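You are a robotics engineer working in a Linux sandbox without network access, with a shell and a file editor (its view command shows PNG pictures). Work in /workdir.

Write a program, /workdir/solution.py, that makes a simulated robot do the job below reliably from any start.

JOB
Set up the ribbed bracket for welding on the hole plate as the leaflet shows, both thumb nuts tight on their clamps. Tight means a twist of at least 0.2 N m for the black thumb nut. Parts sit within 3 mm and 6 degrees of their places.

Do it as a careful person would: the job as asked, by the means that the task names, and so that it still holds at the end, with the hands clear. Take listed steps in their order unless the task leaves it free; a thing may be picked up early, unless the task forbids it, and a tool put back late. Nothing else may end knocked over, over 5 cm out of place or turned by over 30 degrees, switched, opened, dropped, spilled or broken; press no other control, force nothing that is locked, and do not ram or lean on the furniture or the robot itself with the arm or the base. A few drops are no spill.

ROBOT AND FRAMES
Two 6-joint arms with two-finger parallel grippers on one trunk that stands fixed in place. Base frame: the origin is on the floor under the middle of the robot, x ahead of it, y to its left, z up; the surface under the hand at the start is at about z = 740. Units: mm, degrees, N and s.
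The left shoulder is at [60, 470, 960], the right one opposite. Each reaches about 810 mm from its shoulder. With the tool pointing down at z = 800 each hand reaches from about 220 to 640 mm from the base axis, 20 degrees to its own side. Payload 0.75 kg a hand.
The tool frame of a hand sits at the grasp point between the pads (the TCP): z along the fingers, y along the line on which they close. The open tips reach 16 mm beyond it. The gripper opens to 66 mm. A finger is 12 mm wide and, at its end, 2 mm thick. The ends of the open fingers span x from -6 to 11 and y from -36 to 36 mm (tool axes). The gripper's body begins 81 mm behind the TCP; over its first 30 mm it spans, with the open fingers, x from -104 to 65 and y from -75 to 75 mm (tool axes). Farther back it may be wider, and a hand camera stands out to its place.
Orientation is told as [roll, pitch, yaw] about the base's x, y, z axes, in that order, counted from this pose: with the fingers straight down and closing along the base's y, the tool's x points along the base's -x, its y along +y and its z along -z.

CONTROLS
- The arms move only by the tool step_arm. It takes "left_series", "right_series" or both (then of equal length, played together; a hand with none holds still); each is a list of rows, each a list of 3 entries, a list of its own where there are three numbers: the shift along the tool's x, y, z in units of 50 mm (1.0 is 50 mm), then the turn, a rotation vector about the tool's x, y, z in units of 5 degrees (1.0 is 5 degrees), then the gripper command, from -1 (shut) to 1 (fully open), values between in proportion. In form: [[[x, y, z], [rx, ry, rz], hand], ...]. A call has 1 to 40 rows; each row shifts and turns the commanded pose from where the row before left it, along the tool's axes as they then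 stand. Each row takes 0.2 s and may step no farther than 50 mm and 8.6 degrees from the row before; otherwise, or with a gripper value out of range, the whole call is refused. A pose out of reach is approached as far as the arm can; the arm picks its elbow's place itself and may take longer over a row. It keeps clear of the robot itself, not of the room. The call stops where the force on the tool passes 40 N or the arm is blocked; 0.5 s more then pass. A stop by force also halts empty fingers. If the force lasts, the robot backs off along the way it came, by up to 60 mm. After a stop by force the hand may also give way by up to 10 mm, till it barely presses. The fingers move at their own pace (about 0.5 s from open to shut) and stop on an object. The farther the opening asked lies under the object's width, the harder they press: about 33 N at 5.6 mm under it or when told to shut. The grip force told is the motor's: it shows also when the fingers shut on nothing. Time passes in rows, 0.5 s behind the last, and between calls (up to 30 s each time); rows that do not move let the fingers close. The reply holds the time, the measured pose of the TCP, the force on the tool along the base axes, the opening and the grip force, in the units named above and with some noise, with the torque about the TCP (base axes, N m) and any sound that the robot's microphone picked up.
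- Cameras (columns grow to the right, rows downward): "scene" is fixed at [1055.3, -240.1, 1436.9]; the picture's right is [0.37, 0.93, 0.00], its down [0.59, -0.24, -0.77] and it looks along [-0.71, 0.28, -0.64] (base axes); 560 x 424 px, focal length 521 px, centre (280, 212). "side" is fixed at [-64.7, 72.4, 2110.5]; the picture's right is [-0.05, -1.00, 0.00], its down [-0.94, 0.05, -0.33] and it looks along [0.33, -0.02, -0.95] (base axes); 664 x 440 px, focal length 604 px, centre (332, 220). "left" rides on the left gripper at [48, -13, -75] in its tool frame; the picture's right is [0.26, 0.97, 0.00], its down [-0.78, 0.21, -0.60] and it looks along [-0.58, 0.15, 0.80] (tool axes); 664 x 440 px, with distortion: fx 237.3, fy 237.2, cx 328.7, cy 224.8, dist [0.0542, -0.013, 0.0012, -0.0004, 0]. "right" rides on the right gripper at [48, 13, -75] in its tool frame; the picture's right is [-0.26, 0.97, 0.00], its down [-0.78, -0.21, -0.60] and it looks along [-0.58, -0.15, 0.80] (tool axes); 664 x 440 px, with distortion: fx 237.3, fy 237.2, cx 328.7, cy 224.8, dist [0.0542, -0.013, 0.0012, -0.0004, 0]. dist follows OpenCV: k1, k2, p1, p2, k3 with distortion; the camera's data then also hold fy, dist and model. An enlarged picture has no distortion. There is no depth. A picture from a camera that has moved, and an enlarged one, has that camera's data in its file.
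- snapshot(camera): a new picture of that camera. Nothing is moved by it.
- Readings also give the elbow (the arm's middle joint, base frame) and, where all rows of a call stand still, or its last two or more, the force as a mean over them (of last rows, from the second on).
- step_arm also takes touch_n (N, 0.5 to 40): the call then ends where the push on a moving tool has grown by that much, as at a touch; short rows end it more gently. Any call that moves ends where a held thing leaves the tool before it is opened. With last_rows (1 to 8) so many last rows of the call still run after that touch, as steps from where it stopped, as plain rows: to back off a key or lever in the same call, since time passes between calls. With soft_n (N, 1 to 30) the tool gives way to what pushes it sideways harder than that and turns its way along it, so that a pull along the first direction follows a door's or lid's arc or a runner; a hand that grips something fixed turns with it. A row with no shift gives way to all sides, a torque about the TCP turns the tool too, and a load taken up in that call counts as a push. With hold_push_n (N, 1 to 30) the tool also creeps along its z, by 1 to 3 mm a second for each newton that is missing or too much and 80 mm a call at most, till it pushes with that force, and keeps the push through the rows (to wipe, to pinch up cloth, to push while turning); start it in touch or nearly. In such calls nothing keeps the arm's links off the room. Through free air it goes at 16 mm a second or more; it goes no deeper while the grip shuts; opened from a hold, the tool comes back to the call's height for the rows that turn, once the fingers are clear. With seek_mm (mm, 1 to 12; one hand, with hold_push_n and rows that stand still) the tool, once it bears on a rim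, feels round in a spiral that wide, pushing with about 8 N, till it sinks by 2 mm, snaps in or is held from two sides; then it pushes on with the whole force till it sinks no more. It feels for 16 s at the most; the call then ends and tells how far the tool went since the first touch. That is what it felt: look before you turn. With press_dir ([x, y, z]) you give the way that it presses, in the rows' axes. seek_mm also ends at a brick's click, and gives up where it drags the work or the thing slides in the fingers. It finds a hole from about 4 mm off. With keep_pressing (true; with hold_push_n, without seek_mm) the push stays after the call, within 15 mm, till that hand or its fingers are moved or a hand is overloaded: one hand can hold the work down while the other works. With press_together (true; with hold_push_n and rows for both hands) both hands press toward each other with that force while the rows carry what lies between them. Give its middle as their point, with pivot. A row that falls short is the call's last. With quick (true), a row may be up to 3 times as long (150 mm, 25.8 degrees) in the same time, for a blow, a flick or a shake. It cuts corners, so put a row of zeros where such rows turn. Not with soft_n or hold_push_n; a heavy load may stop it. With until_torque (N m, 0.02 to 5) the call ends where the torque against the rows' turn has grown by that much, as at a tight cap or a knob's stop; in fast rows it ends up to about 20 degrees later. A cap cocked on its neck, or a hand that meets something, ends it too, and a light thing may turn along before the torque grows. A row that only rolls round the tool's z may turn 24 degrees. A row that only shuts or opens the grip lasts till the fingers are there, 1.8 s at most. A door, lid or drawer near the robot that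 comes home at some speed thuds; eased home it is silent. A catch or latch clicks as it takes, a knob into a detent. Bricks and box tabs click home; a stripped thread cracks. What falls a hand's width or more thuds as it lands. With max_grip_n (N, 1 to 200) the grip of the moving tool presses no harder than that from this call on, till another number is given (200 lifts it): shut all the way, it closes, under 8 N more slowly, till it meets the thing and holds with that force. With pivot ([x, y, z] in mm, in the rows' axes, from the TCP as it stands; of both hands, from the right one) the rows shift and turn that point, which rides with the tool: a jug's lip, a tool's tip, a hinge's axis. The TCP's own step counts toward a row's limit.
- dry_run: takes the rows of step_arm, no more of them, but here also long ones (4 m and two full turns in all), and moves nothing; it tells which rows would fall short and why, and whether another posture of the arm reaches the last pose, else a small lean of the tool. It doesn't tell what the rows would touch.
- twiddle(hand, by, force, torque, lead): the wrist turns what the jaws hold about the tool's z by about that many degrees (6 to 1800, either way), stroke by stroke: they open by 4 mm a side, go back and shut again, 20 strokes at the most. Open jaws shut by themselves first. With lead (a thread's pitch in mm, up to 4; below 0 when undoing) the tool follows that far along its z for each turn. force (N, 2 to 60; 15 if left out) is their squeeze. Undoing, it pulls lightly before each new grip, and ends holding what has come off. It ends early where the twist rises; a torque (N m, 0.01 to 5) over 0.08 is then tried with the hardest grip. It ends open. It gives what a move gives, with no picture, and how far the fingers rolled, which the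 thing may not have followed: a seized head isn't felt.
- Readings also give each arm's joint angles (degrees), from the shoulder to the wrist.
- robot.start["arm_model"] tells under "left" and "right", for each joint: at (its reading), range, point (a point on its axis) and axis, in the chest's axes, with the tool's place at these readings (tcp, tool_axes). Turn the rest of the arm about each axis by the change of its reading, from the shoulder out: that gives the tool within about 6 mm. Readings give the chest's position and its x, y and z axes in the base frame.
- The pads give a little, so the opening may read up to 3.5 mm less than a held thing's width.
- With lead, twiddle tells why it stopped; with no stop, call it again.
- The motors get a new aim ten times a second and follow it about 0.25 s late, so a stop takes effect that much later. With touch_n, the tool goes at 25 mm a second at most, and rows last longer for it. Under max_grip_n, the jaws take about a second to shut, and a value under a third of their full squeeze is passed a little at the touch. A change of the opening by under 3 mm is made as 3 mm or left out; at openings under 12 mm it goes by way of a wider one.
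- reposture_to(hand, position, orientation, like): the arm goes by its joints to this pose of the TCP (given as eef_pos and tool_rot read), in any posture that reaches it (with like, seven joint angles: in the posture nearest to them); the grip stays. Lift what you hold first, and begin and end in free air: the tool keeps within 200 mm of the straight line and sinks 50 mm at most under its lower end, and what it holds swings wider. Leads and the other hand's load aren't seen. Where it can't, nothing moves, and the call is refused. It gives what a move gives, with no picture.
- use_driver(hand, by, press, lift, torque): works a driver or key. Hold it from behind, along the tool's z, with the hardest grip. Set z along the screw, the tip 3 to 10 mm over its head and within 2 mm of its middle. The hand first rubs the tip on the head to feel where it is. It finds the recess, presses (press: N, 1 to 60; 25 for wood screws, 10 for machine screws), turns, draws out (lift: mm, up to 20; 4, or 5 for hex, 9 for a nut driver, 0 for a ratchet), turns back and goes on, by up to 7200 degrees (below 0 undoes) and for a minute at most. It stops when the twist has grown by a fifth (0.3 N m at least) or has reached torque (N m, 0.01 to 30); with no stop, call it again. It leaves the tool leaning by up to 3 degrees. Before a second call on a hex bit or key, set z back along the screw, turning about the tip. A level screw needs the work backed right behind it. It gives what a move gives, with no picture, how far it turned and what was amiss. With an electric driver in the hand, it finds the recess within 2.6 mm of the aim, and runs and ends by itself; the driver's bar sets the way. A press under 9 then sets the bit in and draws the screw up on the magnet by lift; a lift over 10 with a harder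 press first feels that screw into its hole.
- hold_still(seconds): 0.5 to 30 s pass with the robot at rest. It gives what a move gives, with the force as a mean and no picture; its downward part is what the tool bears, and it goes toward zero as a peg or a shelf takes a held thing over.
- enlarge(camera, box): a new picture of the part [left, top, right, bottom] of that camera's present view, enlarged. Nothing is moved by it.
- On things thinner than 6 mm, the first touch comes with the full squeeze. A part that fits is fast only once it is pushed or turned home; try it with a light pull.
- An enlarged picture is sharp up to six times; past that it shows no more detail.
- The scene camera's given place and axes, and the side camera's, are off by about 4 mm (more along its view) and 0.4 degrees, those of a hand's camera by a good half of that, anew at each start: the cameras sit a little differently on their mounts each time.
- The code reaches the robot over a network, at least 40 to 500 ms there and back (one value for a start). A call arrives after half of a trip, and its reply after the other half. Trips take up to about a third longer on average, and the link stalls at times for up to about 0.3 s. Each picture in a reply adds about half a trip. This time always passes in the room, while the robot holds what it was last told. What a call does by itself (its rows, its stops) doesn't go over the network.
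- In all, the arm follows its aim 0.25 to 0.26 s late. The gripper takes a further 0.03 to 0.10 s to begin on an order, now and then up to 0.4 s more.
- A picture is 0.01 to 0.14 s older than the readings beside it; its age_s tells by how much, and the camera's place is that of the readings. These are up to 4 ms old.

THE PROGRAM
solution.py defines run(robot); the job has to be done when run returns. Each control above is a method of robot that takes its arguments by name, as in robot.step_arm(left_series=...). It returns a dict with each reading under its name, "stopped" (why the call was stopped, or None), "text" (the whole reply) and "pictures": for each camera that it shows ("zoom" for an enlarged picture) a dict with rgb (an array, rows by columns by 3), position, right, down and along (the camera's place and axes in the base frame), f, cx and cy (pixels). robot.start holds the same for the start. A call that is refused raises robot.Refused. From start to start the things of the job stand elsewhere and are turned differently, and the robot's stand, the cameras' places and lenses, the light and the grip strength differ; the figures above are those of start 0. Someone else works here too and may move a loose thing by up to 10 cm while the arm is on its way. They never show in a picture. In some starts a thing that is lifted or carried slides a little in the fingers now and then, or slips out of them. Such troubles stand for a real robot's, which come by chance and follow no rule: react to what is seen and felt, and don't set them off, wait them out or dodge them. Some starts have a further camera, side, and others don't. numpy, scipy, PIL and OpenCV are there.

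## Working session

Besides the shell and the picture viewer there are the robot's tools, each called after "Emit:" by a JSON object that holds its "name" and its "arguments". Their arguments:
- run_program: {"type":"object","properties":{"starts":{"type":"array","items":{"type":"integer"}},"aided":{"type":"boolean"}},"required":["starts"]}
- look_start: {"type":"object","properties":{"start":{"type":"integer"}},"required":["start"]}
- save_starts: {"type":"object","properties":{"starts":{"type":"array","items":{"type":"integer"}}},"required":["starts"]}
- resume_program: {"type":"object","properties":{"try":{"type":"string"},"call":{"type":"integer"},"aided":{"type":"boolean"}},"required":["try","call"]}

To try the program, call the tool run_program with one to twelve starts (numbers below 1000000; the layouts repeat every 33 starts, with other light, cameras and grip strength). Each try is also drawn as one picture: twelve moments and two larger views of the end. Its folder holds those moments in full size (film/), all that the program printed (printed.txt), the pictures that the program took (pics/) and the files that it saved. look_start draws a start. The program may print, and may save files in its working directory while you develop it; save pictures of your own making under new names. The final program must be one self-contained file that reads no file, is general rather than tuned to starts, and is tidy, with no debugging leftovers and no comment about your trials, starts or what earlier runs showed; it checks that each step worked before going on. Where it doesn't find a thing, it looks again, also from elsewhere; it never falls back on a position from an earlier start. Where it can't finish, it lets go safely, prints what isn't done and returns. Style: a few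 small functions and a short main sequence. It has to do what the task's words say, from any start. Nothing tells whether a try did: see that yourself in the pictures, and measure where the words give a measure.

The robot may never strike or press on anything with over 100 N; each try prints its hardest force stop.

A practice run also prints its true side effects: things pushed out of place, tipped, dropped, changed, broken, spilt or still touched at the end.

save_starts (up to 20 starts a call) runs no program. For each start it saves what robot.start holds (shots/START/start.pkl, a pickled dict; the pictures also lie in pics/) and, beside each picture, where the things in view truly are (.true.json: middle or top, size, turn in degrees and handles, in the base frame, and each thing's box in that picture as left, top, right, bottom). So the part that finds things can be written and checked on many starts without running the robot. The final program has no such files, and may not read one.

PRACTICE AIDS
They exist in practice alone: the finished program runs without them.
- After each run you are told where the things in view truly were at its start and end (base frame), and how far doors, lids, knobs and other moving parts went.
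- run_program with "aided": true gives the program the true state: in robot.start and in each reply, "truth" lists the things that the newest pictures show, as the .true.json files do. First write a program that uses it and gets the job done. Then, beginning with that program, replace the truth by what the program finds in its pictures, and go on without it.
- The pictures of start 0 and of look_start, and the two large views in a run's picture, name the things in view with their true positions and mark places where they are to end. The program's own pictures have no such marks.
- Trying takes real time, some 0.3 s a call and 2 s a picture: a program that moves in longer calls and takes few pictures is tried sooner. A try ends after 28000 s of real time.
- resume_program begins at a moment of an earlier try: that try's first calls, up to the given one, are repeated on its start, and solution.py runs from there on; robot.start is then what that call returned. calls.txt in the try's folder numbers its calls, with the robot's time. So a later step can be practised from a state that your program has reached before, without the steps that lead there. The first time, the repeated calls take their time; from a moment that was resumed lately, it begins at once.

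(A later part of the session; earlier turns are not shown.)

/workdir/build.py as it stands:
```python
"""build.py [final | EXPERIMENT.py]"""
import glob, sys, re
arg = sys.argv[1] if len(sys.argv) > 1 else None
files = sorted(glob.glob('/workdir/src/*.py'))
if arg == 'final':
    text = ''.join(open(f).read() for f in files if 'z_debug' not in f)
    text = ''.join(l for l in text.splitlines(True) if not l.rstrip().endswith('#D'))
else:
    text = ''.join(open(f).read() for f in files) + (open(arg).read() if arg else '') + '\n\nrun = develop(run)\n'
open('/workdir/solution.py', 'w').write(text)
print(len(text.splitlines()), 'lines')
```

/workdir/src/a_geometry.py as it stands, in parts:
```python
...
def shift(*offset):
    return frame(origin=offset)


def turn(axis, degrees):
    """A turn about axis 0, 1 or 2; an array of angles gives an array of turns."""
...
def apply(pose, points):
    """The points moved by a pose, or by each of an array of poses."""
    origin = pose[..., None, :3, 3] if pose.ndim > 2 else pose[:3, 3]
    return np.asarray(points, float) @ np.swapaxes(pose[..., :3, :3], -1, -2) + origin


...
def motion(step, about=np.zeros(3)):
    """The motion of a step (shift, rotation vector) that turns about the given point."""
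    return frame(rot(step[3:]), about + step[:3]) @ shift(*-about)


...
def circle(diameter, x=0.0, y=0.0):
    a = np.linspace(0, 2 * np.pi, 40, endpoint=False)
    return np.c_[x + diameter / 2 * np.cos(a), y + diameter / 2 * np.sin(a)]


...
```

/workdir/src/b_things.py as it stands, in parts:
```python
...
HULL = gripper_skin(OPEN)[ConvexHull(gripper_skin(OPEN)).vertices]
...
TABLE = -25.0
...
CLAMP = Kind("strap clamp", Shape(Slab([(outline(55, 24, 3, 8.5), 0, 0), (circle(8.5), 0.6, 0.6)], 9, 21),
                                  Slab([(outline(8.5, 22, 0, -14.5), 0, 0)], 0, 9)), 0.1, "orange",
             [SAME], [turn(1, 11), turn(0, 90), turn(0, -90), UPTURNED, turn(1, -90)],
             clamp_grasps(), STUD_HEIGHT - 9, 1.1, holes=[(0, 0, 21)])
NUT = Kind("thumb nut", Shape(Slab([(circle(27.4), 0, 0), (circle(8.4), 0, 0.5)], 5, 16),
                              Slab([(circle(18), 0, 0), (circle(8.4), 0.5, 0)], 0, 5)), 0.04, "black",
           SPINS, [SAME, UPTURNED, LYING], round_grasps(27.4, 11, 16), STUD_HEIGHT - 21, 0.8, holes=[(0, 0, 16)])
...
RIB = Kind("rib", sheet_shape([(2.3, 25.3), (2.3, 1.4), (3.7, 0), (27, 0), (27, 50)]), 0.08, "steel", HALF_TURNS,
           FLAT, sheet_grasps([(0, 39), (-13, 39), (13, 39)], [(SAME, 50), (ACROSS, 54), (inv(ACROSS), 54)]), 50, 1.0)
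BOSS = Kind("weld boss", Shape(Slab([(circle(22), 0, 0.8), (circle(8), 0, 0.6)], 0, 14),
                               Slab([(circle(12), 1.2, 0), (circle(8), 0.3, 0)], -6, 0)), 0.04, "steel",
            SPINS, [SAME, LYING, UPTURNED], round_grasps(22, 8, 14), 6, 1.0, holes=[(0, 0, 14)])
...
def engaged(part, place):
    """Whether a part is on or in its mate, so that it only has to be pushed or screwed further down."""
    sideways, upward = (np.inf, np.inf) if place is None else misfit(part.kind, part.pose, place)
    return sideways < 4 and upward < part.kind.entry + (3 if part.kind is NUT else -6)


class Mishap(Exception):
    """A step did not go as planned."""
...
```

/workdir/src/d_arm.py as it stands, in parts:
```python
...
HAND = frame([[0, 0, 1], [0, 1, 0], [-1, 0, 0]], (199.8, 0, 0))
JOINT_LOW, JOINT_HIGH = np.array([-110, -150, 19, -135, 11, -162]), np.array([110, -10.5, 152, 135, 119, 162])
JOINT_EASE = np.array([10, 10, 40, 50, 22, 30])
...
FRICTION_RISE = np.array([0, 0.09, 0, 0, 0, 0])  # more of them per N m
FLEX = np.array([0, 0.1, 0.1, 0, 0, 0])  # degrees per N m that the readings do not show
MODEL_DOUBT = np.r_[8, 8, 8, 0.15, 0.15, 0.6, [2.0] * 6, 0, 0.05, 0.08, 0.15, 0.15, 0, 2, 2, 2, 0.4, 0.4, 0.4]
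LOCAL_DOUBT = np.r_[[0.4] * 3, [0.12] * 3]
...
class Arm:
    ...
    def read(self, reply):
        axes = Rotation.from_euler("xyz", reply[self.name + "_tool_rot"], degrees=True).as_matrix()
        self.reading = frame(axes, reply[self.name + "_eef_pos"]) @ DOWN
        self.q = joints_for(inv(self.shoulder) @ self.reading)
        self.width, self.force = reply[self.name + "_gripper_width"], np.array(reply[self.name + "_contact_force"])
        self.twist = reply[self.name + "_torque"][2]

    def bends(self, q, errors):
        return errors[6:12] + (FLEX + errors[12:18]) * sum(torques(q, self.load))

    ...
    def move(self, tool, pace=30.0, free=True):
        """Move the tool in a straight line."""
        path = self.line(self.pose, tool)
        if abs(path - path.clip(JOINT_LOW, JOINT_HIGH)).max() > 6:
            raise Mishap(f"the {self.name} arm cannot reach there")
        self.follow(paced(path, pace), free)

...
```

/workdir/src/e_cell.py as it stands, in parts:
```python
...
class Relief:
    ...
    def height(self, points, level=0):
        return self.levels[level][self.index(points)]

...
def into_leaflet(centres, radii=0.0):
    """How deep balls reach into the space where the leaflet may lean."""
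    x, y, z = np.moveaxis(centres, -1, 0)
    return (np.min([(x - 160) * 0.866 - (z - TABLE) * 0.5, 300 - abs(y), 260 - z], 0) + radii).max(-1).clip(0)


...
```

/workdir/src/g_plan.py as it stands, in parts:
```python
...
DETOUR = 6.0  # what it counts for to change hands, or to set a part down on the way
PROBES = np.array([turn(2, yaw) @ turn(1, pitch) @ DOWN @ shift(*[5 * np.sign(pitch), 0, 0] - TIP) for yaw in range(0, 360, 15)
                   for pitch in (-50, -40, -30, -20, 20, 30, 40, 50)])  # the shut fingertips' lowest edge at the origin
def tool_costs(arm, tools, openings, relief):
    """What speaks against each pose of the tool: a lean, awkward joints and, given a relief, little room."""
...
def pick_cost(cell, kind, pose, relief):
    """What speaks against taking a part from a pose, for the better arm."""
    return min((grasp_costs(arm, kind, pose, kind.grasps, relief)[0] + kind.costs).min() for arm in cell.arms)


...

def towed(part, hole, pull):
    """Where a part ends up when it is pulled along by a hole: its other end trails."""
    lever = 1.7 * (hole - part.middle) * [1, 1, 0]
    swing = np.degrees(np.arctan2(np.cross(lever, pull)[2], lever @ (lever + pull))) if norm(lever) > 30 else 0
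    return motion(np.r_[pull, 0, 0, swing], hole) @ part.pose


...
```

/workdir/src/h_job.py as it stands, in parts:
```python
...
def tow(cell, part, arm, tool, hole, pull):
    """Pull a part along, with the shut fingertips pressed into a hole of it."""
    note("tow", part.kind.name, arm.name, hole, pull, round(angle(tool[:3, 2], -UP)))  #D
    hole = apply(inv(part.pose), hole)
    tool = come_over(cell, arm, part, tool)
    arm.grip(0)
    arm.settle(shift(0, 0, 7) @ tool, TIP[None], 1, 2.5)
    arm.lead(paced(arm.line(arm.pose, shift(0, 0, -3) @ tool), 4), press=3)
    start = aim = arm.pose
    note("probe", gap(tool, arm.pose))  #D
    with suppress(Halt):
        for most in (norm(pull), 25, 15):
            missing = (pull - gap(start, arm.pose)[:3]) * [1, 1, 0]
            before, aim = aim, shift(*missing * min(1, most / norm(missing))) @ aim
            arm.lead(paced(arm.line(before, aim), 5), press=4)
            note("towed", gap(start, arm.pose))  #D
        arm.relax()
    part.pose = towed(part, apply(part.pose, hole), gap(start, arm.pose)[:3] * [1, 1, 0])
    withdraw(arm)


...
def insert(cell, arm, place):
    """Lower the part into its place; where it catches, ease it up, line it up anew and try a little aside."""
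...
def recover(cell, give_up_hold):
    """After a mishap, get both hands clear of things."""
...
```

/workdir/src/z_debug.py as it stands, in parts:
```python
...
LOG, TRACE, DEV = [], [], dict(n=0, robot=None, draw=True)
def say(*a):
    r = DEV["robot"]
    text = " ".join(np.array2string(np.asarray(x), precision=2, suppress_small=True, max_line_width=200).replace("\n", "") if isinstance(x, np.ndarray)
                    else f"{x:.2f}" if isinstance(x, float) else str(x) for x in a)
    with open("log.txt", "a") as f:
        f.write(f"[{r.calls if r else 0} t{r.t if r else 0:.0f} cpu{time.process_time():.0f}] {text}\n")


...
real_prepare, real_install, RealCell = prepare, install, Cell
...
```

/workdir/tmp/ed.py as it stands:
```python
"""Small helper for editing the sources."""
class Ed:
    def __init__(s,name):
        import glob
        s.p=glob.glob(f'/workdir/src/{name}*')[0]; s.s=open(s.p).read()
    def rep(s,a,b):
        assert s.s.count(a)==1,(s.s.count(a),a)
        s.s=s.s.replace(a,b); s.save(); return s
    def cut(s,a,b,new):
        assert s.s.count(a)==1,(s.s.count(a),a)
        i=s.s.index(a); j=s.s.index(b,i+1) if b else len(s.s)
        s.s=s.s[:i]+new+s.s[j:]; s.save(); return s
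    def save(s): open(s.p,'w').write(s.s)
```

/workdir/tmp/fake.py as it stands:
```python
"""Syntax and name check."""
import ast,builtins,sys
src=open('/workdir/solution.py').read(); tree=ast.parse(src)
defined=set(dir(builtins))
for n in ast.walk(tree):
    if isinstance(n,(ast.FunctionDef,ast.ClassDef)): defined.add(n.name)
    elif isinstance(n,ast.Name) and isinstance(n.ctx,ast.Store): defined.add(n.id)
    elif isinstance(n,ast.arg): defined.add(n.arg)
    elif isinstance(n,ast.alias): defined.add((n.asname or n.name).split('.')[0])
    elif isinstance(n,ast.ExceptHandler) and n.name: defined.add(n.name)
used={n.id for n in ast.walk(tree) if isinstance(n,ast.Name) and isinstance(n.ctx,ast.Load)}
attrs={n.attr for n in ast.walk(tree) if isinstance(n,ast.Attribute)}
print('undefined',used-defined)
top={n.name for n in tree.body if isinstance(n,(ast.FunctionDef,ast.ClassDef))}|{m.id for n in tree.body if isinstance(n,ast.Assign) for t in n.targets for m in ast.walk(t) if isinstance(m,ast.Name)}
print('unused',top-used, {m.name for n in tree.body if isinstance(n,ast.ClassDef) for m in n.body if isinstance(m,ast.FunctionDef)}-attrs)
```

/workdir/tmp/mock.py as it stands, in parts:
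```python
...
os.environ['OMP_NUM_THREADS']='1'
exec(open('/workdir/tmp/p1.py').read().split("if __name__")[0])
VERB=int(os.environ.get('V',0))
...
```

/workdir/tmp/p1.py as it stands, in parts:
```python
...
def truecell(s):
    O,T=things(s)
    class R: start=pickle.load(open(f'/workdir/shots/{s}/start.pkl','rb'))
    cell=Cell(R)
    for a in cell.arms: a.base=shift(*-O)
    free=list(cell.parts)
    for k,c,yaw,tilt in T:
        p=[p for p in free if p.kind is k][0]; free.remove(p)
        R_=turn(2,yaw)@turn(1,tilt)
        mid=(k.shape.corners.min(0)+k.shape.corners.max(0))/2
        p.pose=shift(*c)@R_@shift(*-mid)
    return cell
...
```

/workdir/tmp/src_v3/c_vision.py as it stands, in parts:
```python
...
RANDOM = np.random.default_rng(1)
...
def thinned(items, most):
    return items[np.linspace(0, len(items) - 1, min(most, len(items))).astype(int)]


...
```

View /workdir/shots/1/pics/000_scene.png

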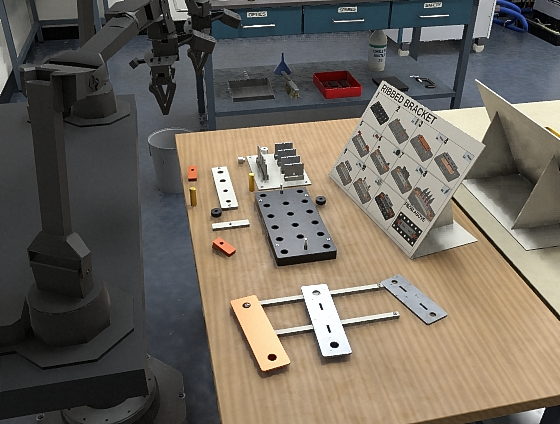

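```bash
cd /workdir; export OMP_NUM_THREADS=1; cat > tmp/e4.py <<'EOF'
import sys; sys.path.insert(0,'/workdir/tmp')
from ed import Ed
g=Ed('g')
g.cut('def towed(',None,'''def towed(kind, pose, hole, pull):
    """Where a part ends up when it is pulled along by a hole: its other end trails."""
    lever = 1.7 * (hole - apply(pose, kind.shape.middle)) * [1, 1, 0]
    swing = np.degrees(np.arctan2(np.cross(lever, pull)[2], lever @ (lever + pull))) if norm(lever) > 30 else 0
    return motion(np.r_[pull, 0, 0, swing], hole) @ pose


def slide_cost(kind, poses, relief):
    """What speaks against sliding a part through the poses: things in its way, or coming off what bears it."""
    points = apply(np.array(poses), thinned(kind.shape.solid, 400))
    blocked, borne = (relief.height(points, 2) > points[..., 2] + 3).sum(1), (relief.height(points) > points[..., 2] - 3).sum(1)
    leaflet = into_leaflet(points)
    return np.inf if blocked.max() > blocked[0] or leaflet.max() > leaflet[0] else 5 * max(1 - borne.min() / max(borne[0], 1), 0)


def tows_from(cell, kind, pose, relief):
    """Ways to pull a part on from a pose: the cost, where it ends up, and (arm, pose of the tool, hole, pull)."""
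    for hole, way, length in itertools.product(apply(pose, kind.holes), circle(2)[::2], (15, 30, 50, 85)):
        pulls = np.outer(np.linspace(0, length, 6), [*way, 0])
        poses = [towed(kind, pose, hole, pull) for pull in pulls]
        cost = slide_cost(kind, poses, relief) + length / 50
        if np.isfinite(cost):
            tools = np.array([shift(*hole + pull) @ PROBES for pull in pulls[[0, -1]]])
            costs = np.array([tool_costs(arm, tools, 0, relief).max(0) for arm in cell.arms])
            arm, probe = np.unravel_index(costs.argmin(), costs.shape)
            if np.isfinite(costs.min()):
                yield cost + costs.min() / 2, poses[-1], (cell.arms[arm], tools[0, probe], hole, pulls[-1])


def plan_tow(cell, part):
    """If a part is very hard to take, the first of up to three pulls that get it to a better spot."""
    kind, relief, chains = part.kind, cell.relief(part), [(0, part.pose, None)]
    to_beat = pick_cost(cell, kind, part.pose, cell.relief()) + min(part.failures, 3) - DETOUR - 2
    for _ in range(3 if to_beat > 3 and part.pose[2, 2] > 0.9 else 0):
        chains = [(so_far + cost + part.failures * RANDOM.random(), end, first or tow)
                  for so_far, pose, first in chains for cost, end, tow in tows_from(cell, kind, pose, relief)]
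        totals = [so_far + pick_cost(cell, kind, end, relief) if so_far < to_beat else np.inf for so_far, end, _ in chains]
        if min(totals, default=np.inf) < to_beat:
            return chains[np.argmin(totals)][2]
        chains = [chains[k] for k in RANDOM.permutation(len(chains))[:20 if to_beat == np.inf else 0]]
    return None
''')
Ed('h').rep('towed(part, apply(part.pose, hole),','towed(part.kind, part.pose, apply(part.pose, hole),')
d=Ed('d')
d.rep('np.array([110, -10.5, 152,','np.array([110, -9.5, 152,')
d.rep('''FLEX = np.array([0, 0.1, 0.1, 0, 0, 0])  # degrees per N m that the readings do not show
''','').rep('(FLEX + errors[12:18])','errors[12:18]')
Ed('b').rep("STUD_HEIGHT - 9, 1.1, holes","STUD_HEIGHT - 9, 1.1, 6, holes")
s=open('/workdir/tmp/p1.py').read()
s=s.replace("        R_=turn(2,yaw)@turn(1,tilt)\n","        R_=turn(2,yaw)@turn(1,tilt)\n        if k.shape.radius>70 and tilt>1 and R_[1,0]*(c[1]+310)<0: R_=turn(2,yaw)@turn(1,-tilt)\n")
open('/workdir/tmp/p1.py','w').write(s)
EOF
python3 tmp/e4.py; python3 build.py; python3 tmp/fake.py; (timeout 550 python3 tmp/mock.py 1,2 > tmp/o1.txt 2>&1 & timeout 550 python3 tmp/mock.py 11,14 > tmp/o2.txt 2>&1; wait); cat tmp/o1.txt tmp/o2.txt | grep -v ' leg \| rib \| pin ' | cut -c1-200
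```

```text
2116 lines
undefined set()
unused {'LOG'} {'__getattr__', '__init__'}
4 tow thumb nut right [98. 92. -9.] [ 26.3 -80.8   0. ] 50
86 plan copper plate 1.7 ('right', 'fit', array([7., 0., 2.]), 56, 15, 15)
117 plan foot plate 1.0 ('right', 'fit', array([7. , 0. , 2.5]), 56, 15, 15)
148 plan strap clamp 0.1 ('right', 'fit', array([ 6. ,  0. , 15.5]), 24, 1, 10)
180 plan strap clamp 6.6 ('left', 'fit', array([ 6. ,  0. , 15.5]), 24, 29, 40)
220 plan thumb nut 4.2 ('right', 'fit', array([ 0.,  0., 11.]), 27.4, 35, 35)
256 nut 2.6 19 1 [ 0.1 -0.  -5.   0.  -0.  -0. ]
286 plan thumb nut 0.0 ('right', 'fit', array([ 0.,  0., 11.]), 27.4, 0, 0)
301 nut -3.4 65 6 [-0. -0. -5. -0.  0. -0.]
359 plan thumb nut 2.7 ('right', 'fit', array([ 0.,  0., 11.]), 27.4, 35, 35)
383 nut 2.5 15 1 [-0.   0.  -5.1 -0.   0.   0. ]
410 plan thumb nut 3.7 ('right', 'fit', array([ 0.,  0., 11.]), 27.4, 40, 40)
431 nut -3.4 16 0 [ 0.  0. -5.  0. -0.  0.]
452 plan web 9.4 ('left', 'hand over', array([30.,  0., 37.]), 4, 20, 20)
478 plan web 1.7 ('right', 'fit', array([30.,  0., 37.]), 4, 20, 20)
830 tow top plate right [ 165.8 -256.9  -19. ] [ -0. -85.   0.] 30
853 plan top plate 11.1 ('right', 'fit', array([-7.,  0.,  3.]), 56, 40, 40)
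882 plan weld boss 11.8 ('left', 'set down', array([0., 0., 8.]), 22, 40, 50)
912 plan weld boss 0.2 ('right', 'fit', array([0., 0., 8.]), 22, 10, 10)
943 plan weld boss 5.0 ('left', 'fit', array([0., 0., 8.]), 22, 45, 45)
START 1 sim time 982 cpu 18 left []
97 plan copper plate 3.8 ('right', 'fit', array([7., 0., 2.]), 56, 35, 35)
135 plan foot plate 3.1 ('right', 'fit', array([0. , 0. , 2.5]), 56, 35, 35)
168 plan strap clamp 0.5 ('right', 'fit', array([ 6. ,  0. , 15.5]), 24, 1, 10)
199 plan strap clamp 7.4 ('right', 'set down', array([ 6. ,  0. , 15.5]), 24, 1, 1)
226 plan strap clamp 1.4 ('left', 'fit', array([ 6. ,  0. , 15.5]), 24, 19, 30)
259 plan thumb nut 0.3 ('right', 'fit', array([ 0.,  0., 11.]), 27.4, 10, 10)
283 nut 2.5 28 8 [ 0.   0.  -5.1  0.  -0.   0. ]
304 plan thumb nut 0.4 ('right', 'fit', array([ 0.,  0., 11.]), 27.4, 15, 15)
323 nut -1.5 30 7 [ 0.1 -0.1 -5.1 -0.  -0.   0. ]
365 plan thumb nut 12.2 ('left', 'fit', array([ 0.,  0., 18.]), 27.4, 35, 35)
400 nut 2.3 26 11 [-0.   0.  -5.3  0.   0.   0. ]
420 plan thumb nut 1.2 ('left', 'fit', array([ 0.,  0., 11.]), 27.4, 25, 25)
438 nut -1.3 22 6 [ 0.1 -0.1 -4.9 -0.  -0.   0. ]
472 plan web 5.3 ('left', 'fit', array([30.,  0., 37.]), 4, 40, 40)
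756 tow top plate right [ 129. -367.   -9.] [-50.   0.   0.] 20
784 plan top plate 3.2 ('right', 'fit', array([0., 0., 3.]), 56, 35, 35)
810 plan weld boss 2.0 ('right', 'fit', array([0., 0., 8.]), 22, 30, 30)
844 plan weld boss 2.0 ('left', 'fit', array([0., 0., 8.]), 22, 30, 30)
START 2 sim time 879 cpu 20 left []
4 tow strap clamp right [ 131.6 -108.3   -6.1] [ -0. -30.   0.] 50
23 tow strap clamp right [ 131.3 -137.5   -6.1] [  4.6 -14.3   0. ] 40
41 plan thumb nut 17.1 ('left', 'set down', array([ 0.,  0., 18.]), 27.4, 40, 40)
149 plan copper plate 6.9 ('right', 'fit', array([7., 0., 2.]), 56, 45, 45)
188 plan foot plate 7.1 ('right', 'fit', array([7. , 0. , 2.5]), 56, 40, 40)
223 plan strap clamp 15.9 ('right', 'set down', array([ 8.5,  0. , 17.5]), 55, 32, 32)
260 plan strap clamp 1.0 ('right', 'fit', array([ 6. ,  0. , 15.5]), 24, 9, 20)
289 plan strap clamp 0.8 ('left', 'fit', array([ 6. ,  0. , 15.5]), 24, 20, 20)
325 plan thumb nut 2.1 ('right', 'fit', array([ 0.,  0., 11.]), 27.4, 30, 30)
348 nut 2.3 26 8 [-0.  -0.  -5.3 -0.   0.  -0. ]
368 plan thumb nut 1.1 ('right', 'fit', array([ 0.,  0., 11.]), 27.4, 20, 20)
386 nut -1.4 22 6 [ 0.  -0.1 -5.  -0.  -0.   0. ]
420 plan thumb nut 0.5 ('left', 'fit', array([ 0.,  0., 11.]), 27.4, 15, 15)
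450 nut 2.6 28 7 [ 0.1 -0.  -5.  -0.  -0.  -0. ]
472 plan thumb nut 0.5 ('left', 'fit', array([ 0.,  0., 11.]), 27.4, 15, 15)
490 nut -1.5 28 9 [-0.1 -0.1 -5.1 -0.   0.   0. ]
531 plan web 3.4 ('left', 'fit', array([ 0.,  0., 35.]), 4, 35, 35)
735 plan top plate 6.9 ('right', 'fit', array([0., 0., 3.]), 56, 45, 45)
768 plan weld boss 1.7 ('right', 'fit', array([0., 0., 8.]), 22, 25, 25)
800 plan weld boss 1.1 ('left', 'fit', array([0., 0., 8.]), 22, 20, 20)
START 11 sim time 836 cpu 19 left []
4 plan thumb nut 13.0 ('left', 'set down', array([ 0. ,  0. , 13.5]), 27.4, 45, 45)
102 plan copper plate 16.6 ('right', 'hand over', array([14.,  0.,  2.]), 56, 30, 30)
121 plan copper plate 7.1 ('left', 'fit', array([14.,  0.,  2.]), 56, 40, 40)
158 plan foot plate 15.5 ('right', 'hand over', array([14. ,  0. ,  2.5]), 56, 30, 30)
182 plan foot plate 6.6 ('left', 'fit', array([14. ,  0. ,  2.5]), 56, 40, 40)
220 plan strap clamp 11.1 ('right', 'fit', array([ 6.,  0., 21.]), 24, 44, 55)
262 plan strap clamp 8.2 ('right', 'set down', array([ 6. ,  0. , 15.5]), 24, 19, 19)
287 plan strap clamp 1.4 ('left', 'fit', array([ 6. ,  0. , 15.5]), 24, 19, 30)
329 plan thumb nut 3.4 ('right', 'fit', array([ 0.,  0., 11.]), 27.4, 40, 40)
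354 nut 3.1 16 0 [ 0.3  0.2 -4.5  0.  -0.1  0. ]
382 plan thumb nut 4.2 ('right', 'fit', array([ 0.,  0., 11.]), 27.4, 40, 40)
406 nut -3.2 16 0 [ 0.1  0.  -4.8  0.  -0.  -0. ]
427 plan thumb nut 0.7 ('left', 'fit', array([ 0.,  0., 11.]), 27.4, 15, 15)
456 nut 2.6 20 4 [ 0.1 -0.  -5.  -0.  -0.  -0. ]
486 plan thumb nut 0.8 ('left', 'fit', array([ 0.,  0., 11.]), 27.4, 20, 20)
504 nut -3.4 24 5 [-0. -0. -5. -0.  0.  0.]
530 plan web 4.8 ('left', 'fit', array([30.,  0., 37.]), 4, 35, 35)
729 tow top plate right [ 123.  -297.4   -4.8] [-85.   0.   0.] 40
756 plan top plate 16.0 ('right', 'hand over', array([14.,  0.,  3.]), 56, 29, 35)
784 plan top plate 6.1 ('left', 'fit', array([14.,  0.,  3.]), 56, 40, 40)
817 plan weld boss 5.2 ('right', 'fit', array([0., 0., 8.]), 22, 45, 45)
851 plan weld boss 1.4 ('left', 'fit', array([0., 0., 8.]), 22, 25, 25)
START 14 sim time 888 cpu 20 left []
```

```bash
cd /workdir; export OMP_NUM_THREADS=1; cat > tmp/e5.py <<'EOF'
import sys; sys.path.insert(0,'/workdir/tmp')
from ed import Ed
g=Ed('g')
g.rep('''    swing = np.degrees(np.arctan2(np.cross(lever, pull)[2], lever @ (lever + pull))) if norm(lever) > 30 else 0
''','''    skew = np.arctan2(np.cross(lever, pull)[2], lever @ pull)
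    swing = np.degrees(skew - 2 * np.arctan(np.tan(skew / 2) * np.exp(-norm(pull) / norm(lever)))) if norm(lever) > 30 else 0
''')
EOF
python3 tmp/e5.py; python3 build.py; (timeout 550 python3 tmp/mock.py 1,2,14,15,16,13 > tmp/o1.txt 2>&1 & timeout 550 python3 tmp/mock.py 0,3,8,19 0.25 > tmp/o2.txt 2>&1; wait); cat tmp/o1.txt | grep 'tow\|START\|top\|MISH\|Err\|set down' | cut -c1-200; grep -v ' leg \| plan \| nut ' tmp/o2.txt | cut -c1-150 | tail -70
```

```text
2117 lines
4 tow thumb nut right [98. 92. -9.] [ 26.3 -80.8   0. ] 50
830 tow top plate right [ 165.8 -256.9  -19. ] [ -0. -85.   0.] 30
853 plan top plate 17.2 ('right', 'fit', array([24.,  0.,  3.]), 56, 40, 40)
867 leg top plate 1.3 fit
887 plan weld boss 11.8 ('left', 'set down', array([0., 0., 8.]), 22, 40, 50)
903 leg weld boss 8.2 set down
START 1 sim time 988 cpu 21 left []
4 plan locating pin 7.2 ('left', 'set down', array([ 0.,  0., 40.]), 16, 10, 10)
15 leg locating pin 7.1 set down
199 plan strap clamp 7.4 ('right', 'set down', array([ 6. ,  0. , 15.5]), 24, 1, 1)
213 leg strap clamp 7.4 set down
756 tow top plate right [ 129. -367.   -9.] [-50.   0.   0.] 20
784 plan top plate 3.4 ('right', 'fit', array([0., 0., 3.]), 56, 35, 35)
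795 leg top plate 2.4 fit
START 2 sim time 875 cpu 21 left []
4 plan thumb nut 13.0 ('left', 'set down', array([ 0. ,  0. , 13.5]), 27.4, 45, 45)
17 leg thumb nut 7.7 set down
262 plan strap clamp 8.2 ('right', 'set down', array([ 6. ,  0. , 15.5]), 24, 19, 19)
276 leg strap clamp 7.9 set down
729 tow top plate right [ 123.  -297.4   -4.8] [-50.   0.   0.] 40
755 plan top plate 21.3 ('right', 'hand over', array([14.,  0.,  3.]), 56, 44, 50)
774 leg top plate 14.1 hand over
781 plan top plate 6.1 ('left', 'fit', array([14.,  0.,  3.]), 56, 40, 40)
801 leg top plate 3.3 fit
START 14 sim time 886 cpu 20 left []
4 plan thumb nut 13.1 ('right', 'set down', array([ 0. ,  0. , 13.5]), 27.4, 45, 45)
18 leg thumb nut 7.9 set down
703 plan top plate 2.8 ('right', 'fit', array([0., 0., 3.]), 56, 30, 30)
721 leg top plate 2.0 fit
START 15 sim time 796 cpu 14 left []
318 plan thumb nut 8.5 ('right', 'set down', array([ 0.,  0., 11.]), 27.4, 35, 35)
333 leg thumb nut 7.1 set down
696 plan top plate 4.3 ('right', 'fit', array([7., 0., 3.]), 56, 23, 30)
714 leg top plate 2.6 fit
START 16 sim time 798 cpu 14 left []
691 plan top plate 10.1 ('right', 'fit', array([-24.,   0.,   3.]), 56, 33, 40)
712 leg top plate 2.4 fit
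START 13 sim time 801 cpu 13 left []
66 MISHAP the locating pin is not to be seen in its place 
142 MISHAP the foot plate does not sit in its place 
205 MISHAP the strap clamp is not to be seen in its place 
276 MISHAP the strap clamp is not to be seen in its place 
START 0 sim time 822 cpu 16 left []
202 MISHAP the strap clamp is not to be seen in its place 
497 MISHAP the rib is not to be seen in its place 
START 3 sim time 737 cpu 13 left []
81 MISHAP the copper plate is not where it was seen 
141 MISHAP the copper plate does not sit in its place 
160 MISHAP the copper plate does not sit in its place 
277 MISHAP the strap clamp is not to be seen in its place 
663 MISHAP the rib is not to be seen in its place 
START 8 sim time 866 cpu 22 left []
38 MISHAP the locating pin is not to be seen in its place 
151 MISHAP the strap clamp is not where it was seen 
665 MISHAP the rib is not where it was seen 
722 MISHAP the rib is not to be seen in its place 
758 MISHAP the rib is not to be made out in the hand 
839 MISHAP the top plate is not where it was seen 
878 MISHAP the top plate is not to be seen in its place 
START 19 sim time 957 cpu 20 left []
```

```bash
cd /workdir; export OMP_NUM_THREADS=1; cat > tmp/e6.py <<'EOF'
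import sys; sys.path.insert(0,'/workdir/tmp')
from ed import Ed
g=Ed('g')
g.cut('def plan_tow(',None,'''def plan_tow(cell, part):
    """If a part is very hard to take, the first of up to three pulls that get it to a better spot."""
    kind, relief, chains, plan = part.kind, cell.relief(part), [(0, part.pose, None)], None
    to_beat = pick_cost(cell, kind, part.pose, cell.relief()) + min(part.failures, 3) - DETOUR
    for pulls in range(3):
        if to_beat < 5 + 3 * pulls or part.pose[2, 2] < 0.9:
            break
        chains = [(so_far + 1 + cost + part.failures * RANDOM.random(), end, first or tow)
                  for so_far, pose, first in chains for cost, end, tow in tows_from(cell, kind, pose, relief)]
        for so_far, end, first in chains:
            if so_far < to_beat and (total := so_far + pick_cost(cell, kind, end, relief)) < to_beat:
                to_beat, plan = total, first
        chains = [chains[k] for k in RANDOM.permutation(len(chains))[:20]]
    return plan
''')
Ed('h').rep('''        raise Mishap(f"the fingers do not get down to the {part.kind.name}")
''','''        raise Mishap(f"the fingers do not get down to the {part.kind.name}")
    if apply(tool, HULL)[:, 2].min() < TABLE + 2.5:
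        arm.move(shift(0, 0, -4) @ tool, 4, free=False)
''')
Ed('z').rep('''        real_install(cell, kind, place)
''','''        try:
            real_install(cell, kind, place)
        except Mishap as mishap:
            if kind not in (NUT, RIB, BOSS, CLAMP) or not DEV.get("go on", True):
                raise
            say("SKIPPED", mishap)
            print("SKIPPED", mishap)
            recover(cell, True)
            for part in cell.parts:
                part.failures = 0
                if part.kind is kind and part.place is None and part.pose is not None and engaged(part, place):
                    part.place = place
''')
EOF
python3 tmp/e6.py; python3 build.py; python3 tmp/fake.py; (timeout 550 python3 tmp/mock.py 1,2 > tmp/o1.txt 2>&1 & timeout 550 python3 tmp/mock.py 11,14 > tmp/o2.txt 2>&1; wait); cat tmp/o1.txt tmp/o2.txt | grep 'tow\|START\|top\|MISH\|Err\|set down' | cut -c1-200
```

```text
2132 lines
undefined set()
unused {'LOG'} {'__getattr__', '__init__'}
4 tow thumb nut right [98. 92. -9.] [ 26.3 -80.8   0. ] 50
830 tow top plate right [ 202.2 -369.1  -19. ] [-26.3 -80.8   0. ] 40
852 tow top plate right [ 176.  -449.7  -19. ] [-85.   0.   0.] 30
871 plan top plate 6.8 ('right', 'fit', array([0., 0., 3.]), 56, 25, 25)
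888 leg top plate 0.6 fit
902 plan weld boss 11.8 ('left', 'set down', array([0., 0., 8.]), 22, 40, 50)
918 leg weld boss 8.2 set down
START 1 sim time 1002 cpu 99 left []
4 plan locating pin 7.2 ('left', 'set down', array([ 0.,  0., 40.]), 16, 10, 10)
15 leg locating pin 7.1 set down
199 plan strap clamp 7.4 ('right', 'set down', array([ 6. ,  0. , 15.5]), 24, 1, 1)
213 leg strap clamp 7.4 set down
756 tow top plate right [ 129. -367.   -9.] [-50.   0.   0.] 20
784 plan top plate 3.4 ('right', 'fit', array([0., 0., 3.]), 56, 35, 35)
795 leg top plate 2.4 fit
START 2 sim time 875 cpu 18 left []
4 tow strap clamp right [ 131.6 -108.3   -6.1] [ -0. -30.   0.] 50
23 tow strap clamp right [ 131.3 -137.5   -6.1] [  4.6 -14.3   0. ] 40
41 plan thumb nut 17.1 ('left', 'set down', array([ 0.,  0., 18.]), 27.4, 40, 40)
62 leg thumb nut 7.6 set down
223 plan strap clamp 15.9 ('right', 'set down', array([ 8.5,  0. , 17.5]), 55, 32, 32)
244 leg strap clamp 8.1 set down
735 plan top plate 6.9 ('right', 'fit', array([0., 0., 3.]), 56, 45, 45)
752 leg top plate 3.8 fit
START 11 sim time 836 cpu 30 left []
4 plan thumb nut 13.0 ('left', 'set down', array([ 0. ,  0. , 13.5]), 27.4, 45, 45)
17 leg thumb nut 7.7 set down
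262 plan strap clamp 8.2 ('right', 'set down', array([ 6. ,  0. , 15.5]), 24, 19, 19)
276 leg strap clamp 7.9 set down
729 tow top plate right [ 123.  -297.4   -4.8] [-14.3  -4.6   0. ] 40
751 tow top plate right [ 108.7 -301.9   -4.8] [-50.   0.   0.] 40
772 plan top plate 17.9 ('right', 'hand over', array([14.,  0.,  3.]), 56, 34, 40)
793 leg top plate 13.4 hand over
801 plan top plate 6.1 ('left', 'fit', array([14.,  0.,  3.]), 56, 40, 40)
820 leg top plate 3.3 fit
START 14 sim time 905 cpu 31 left []
```

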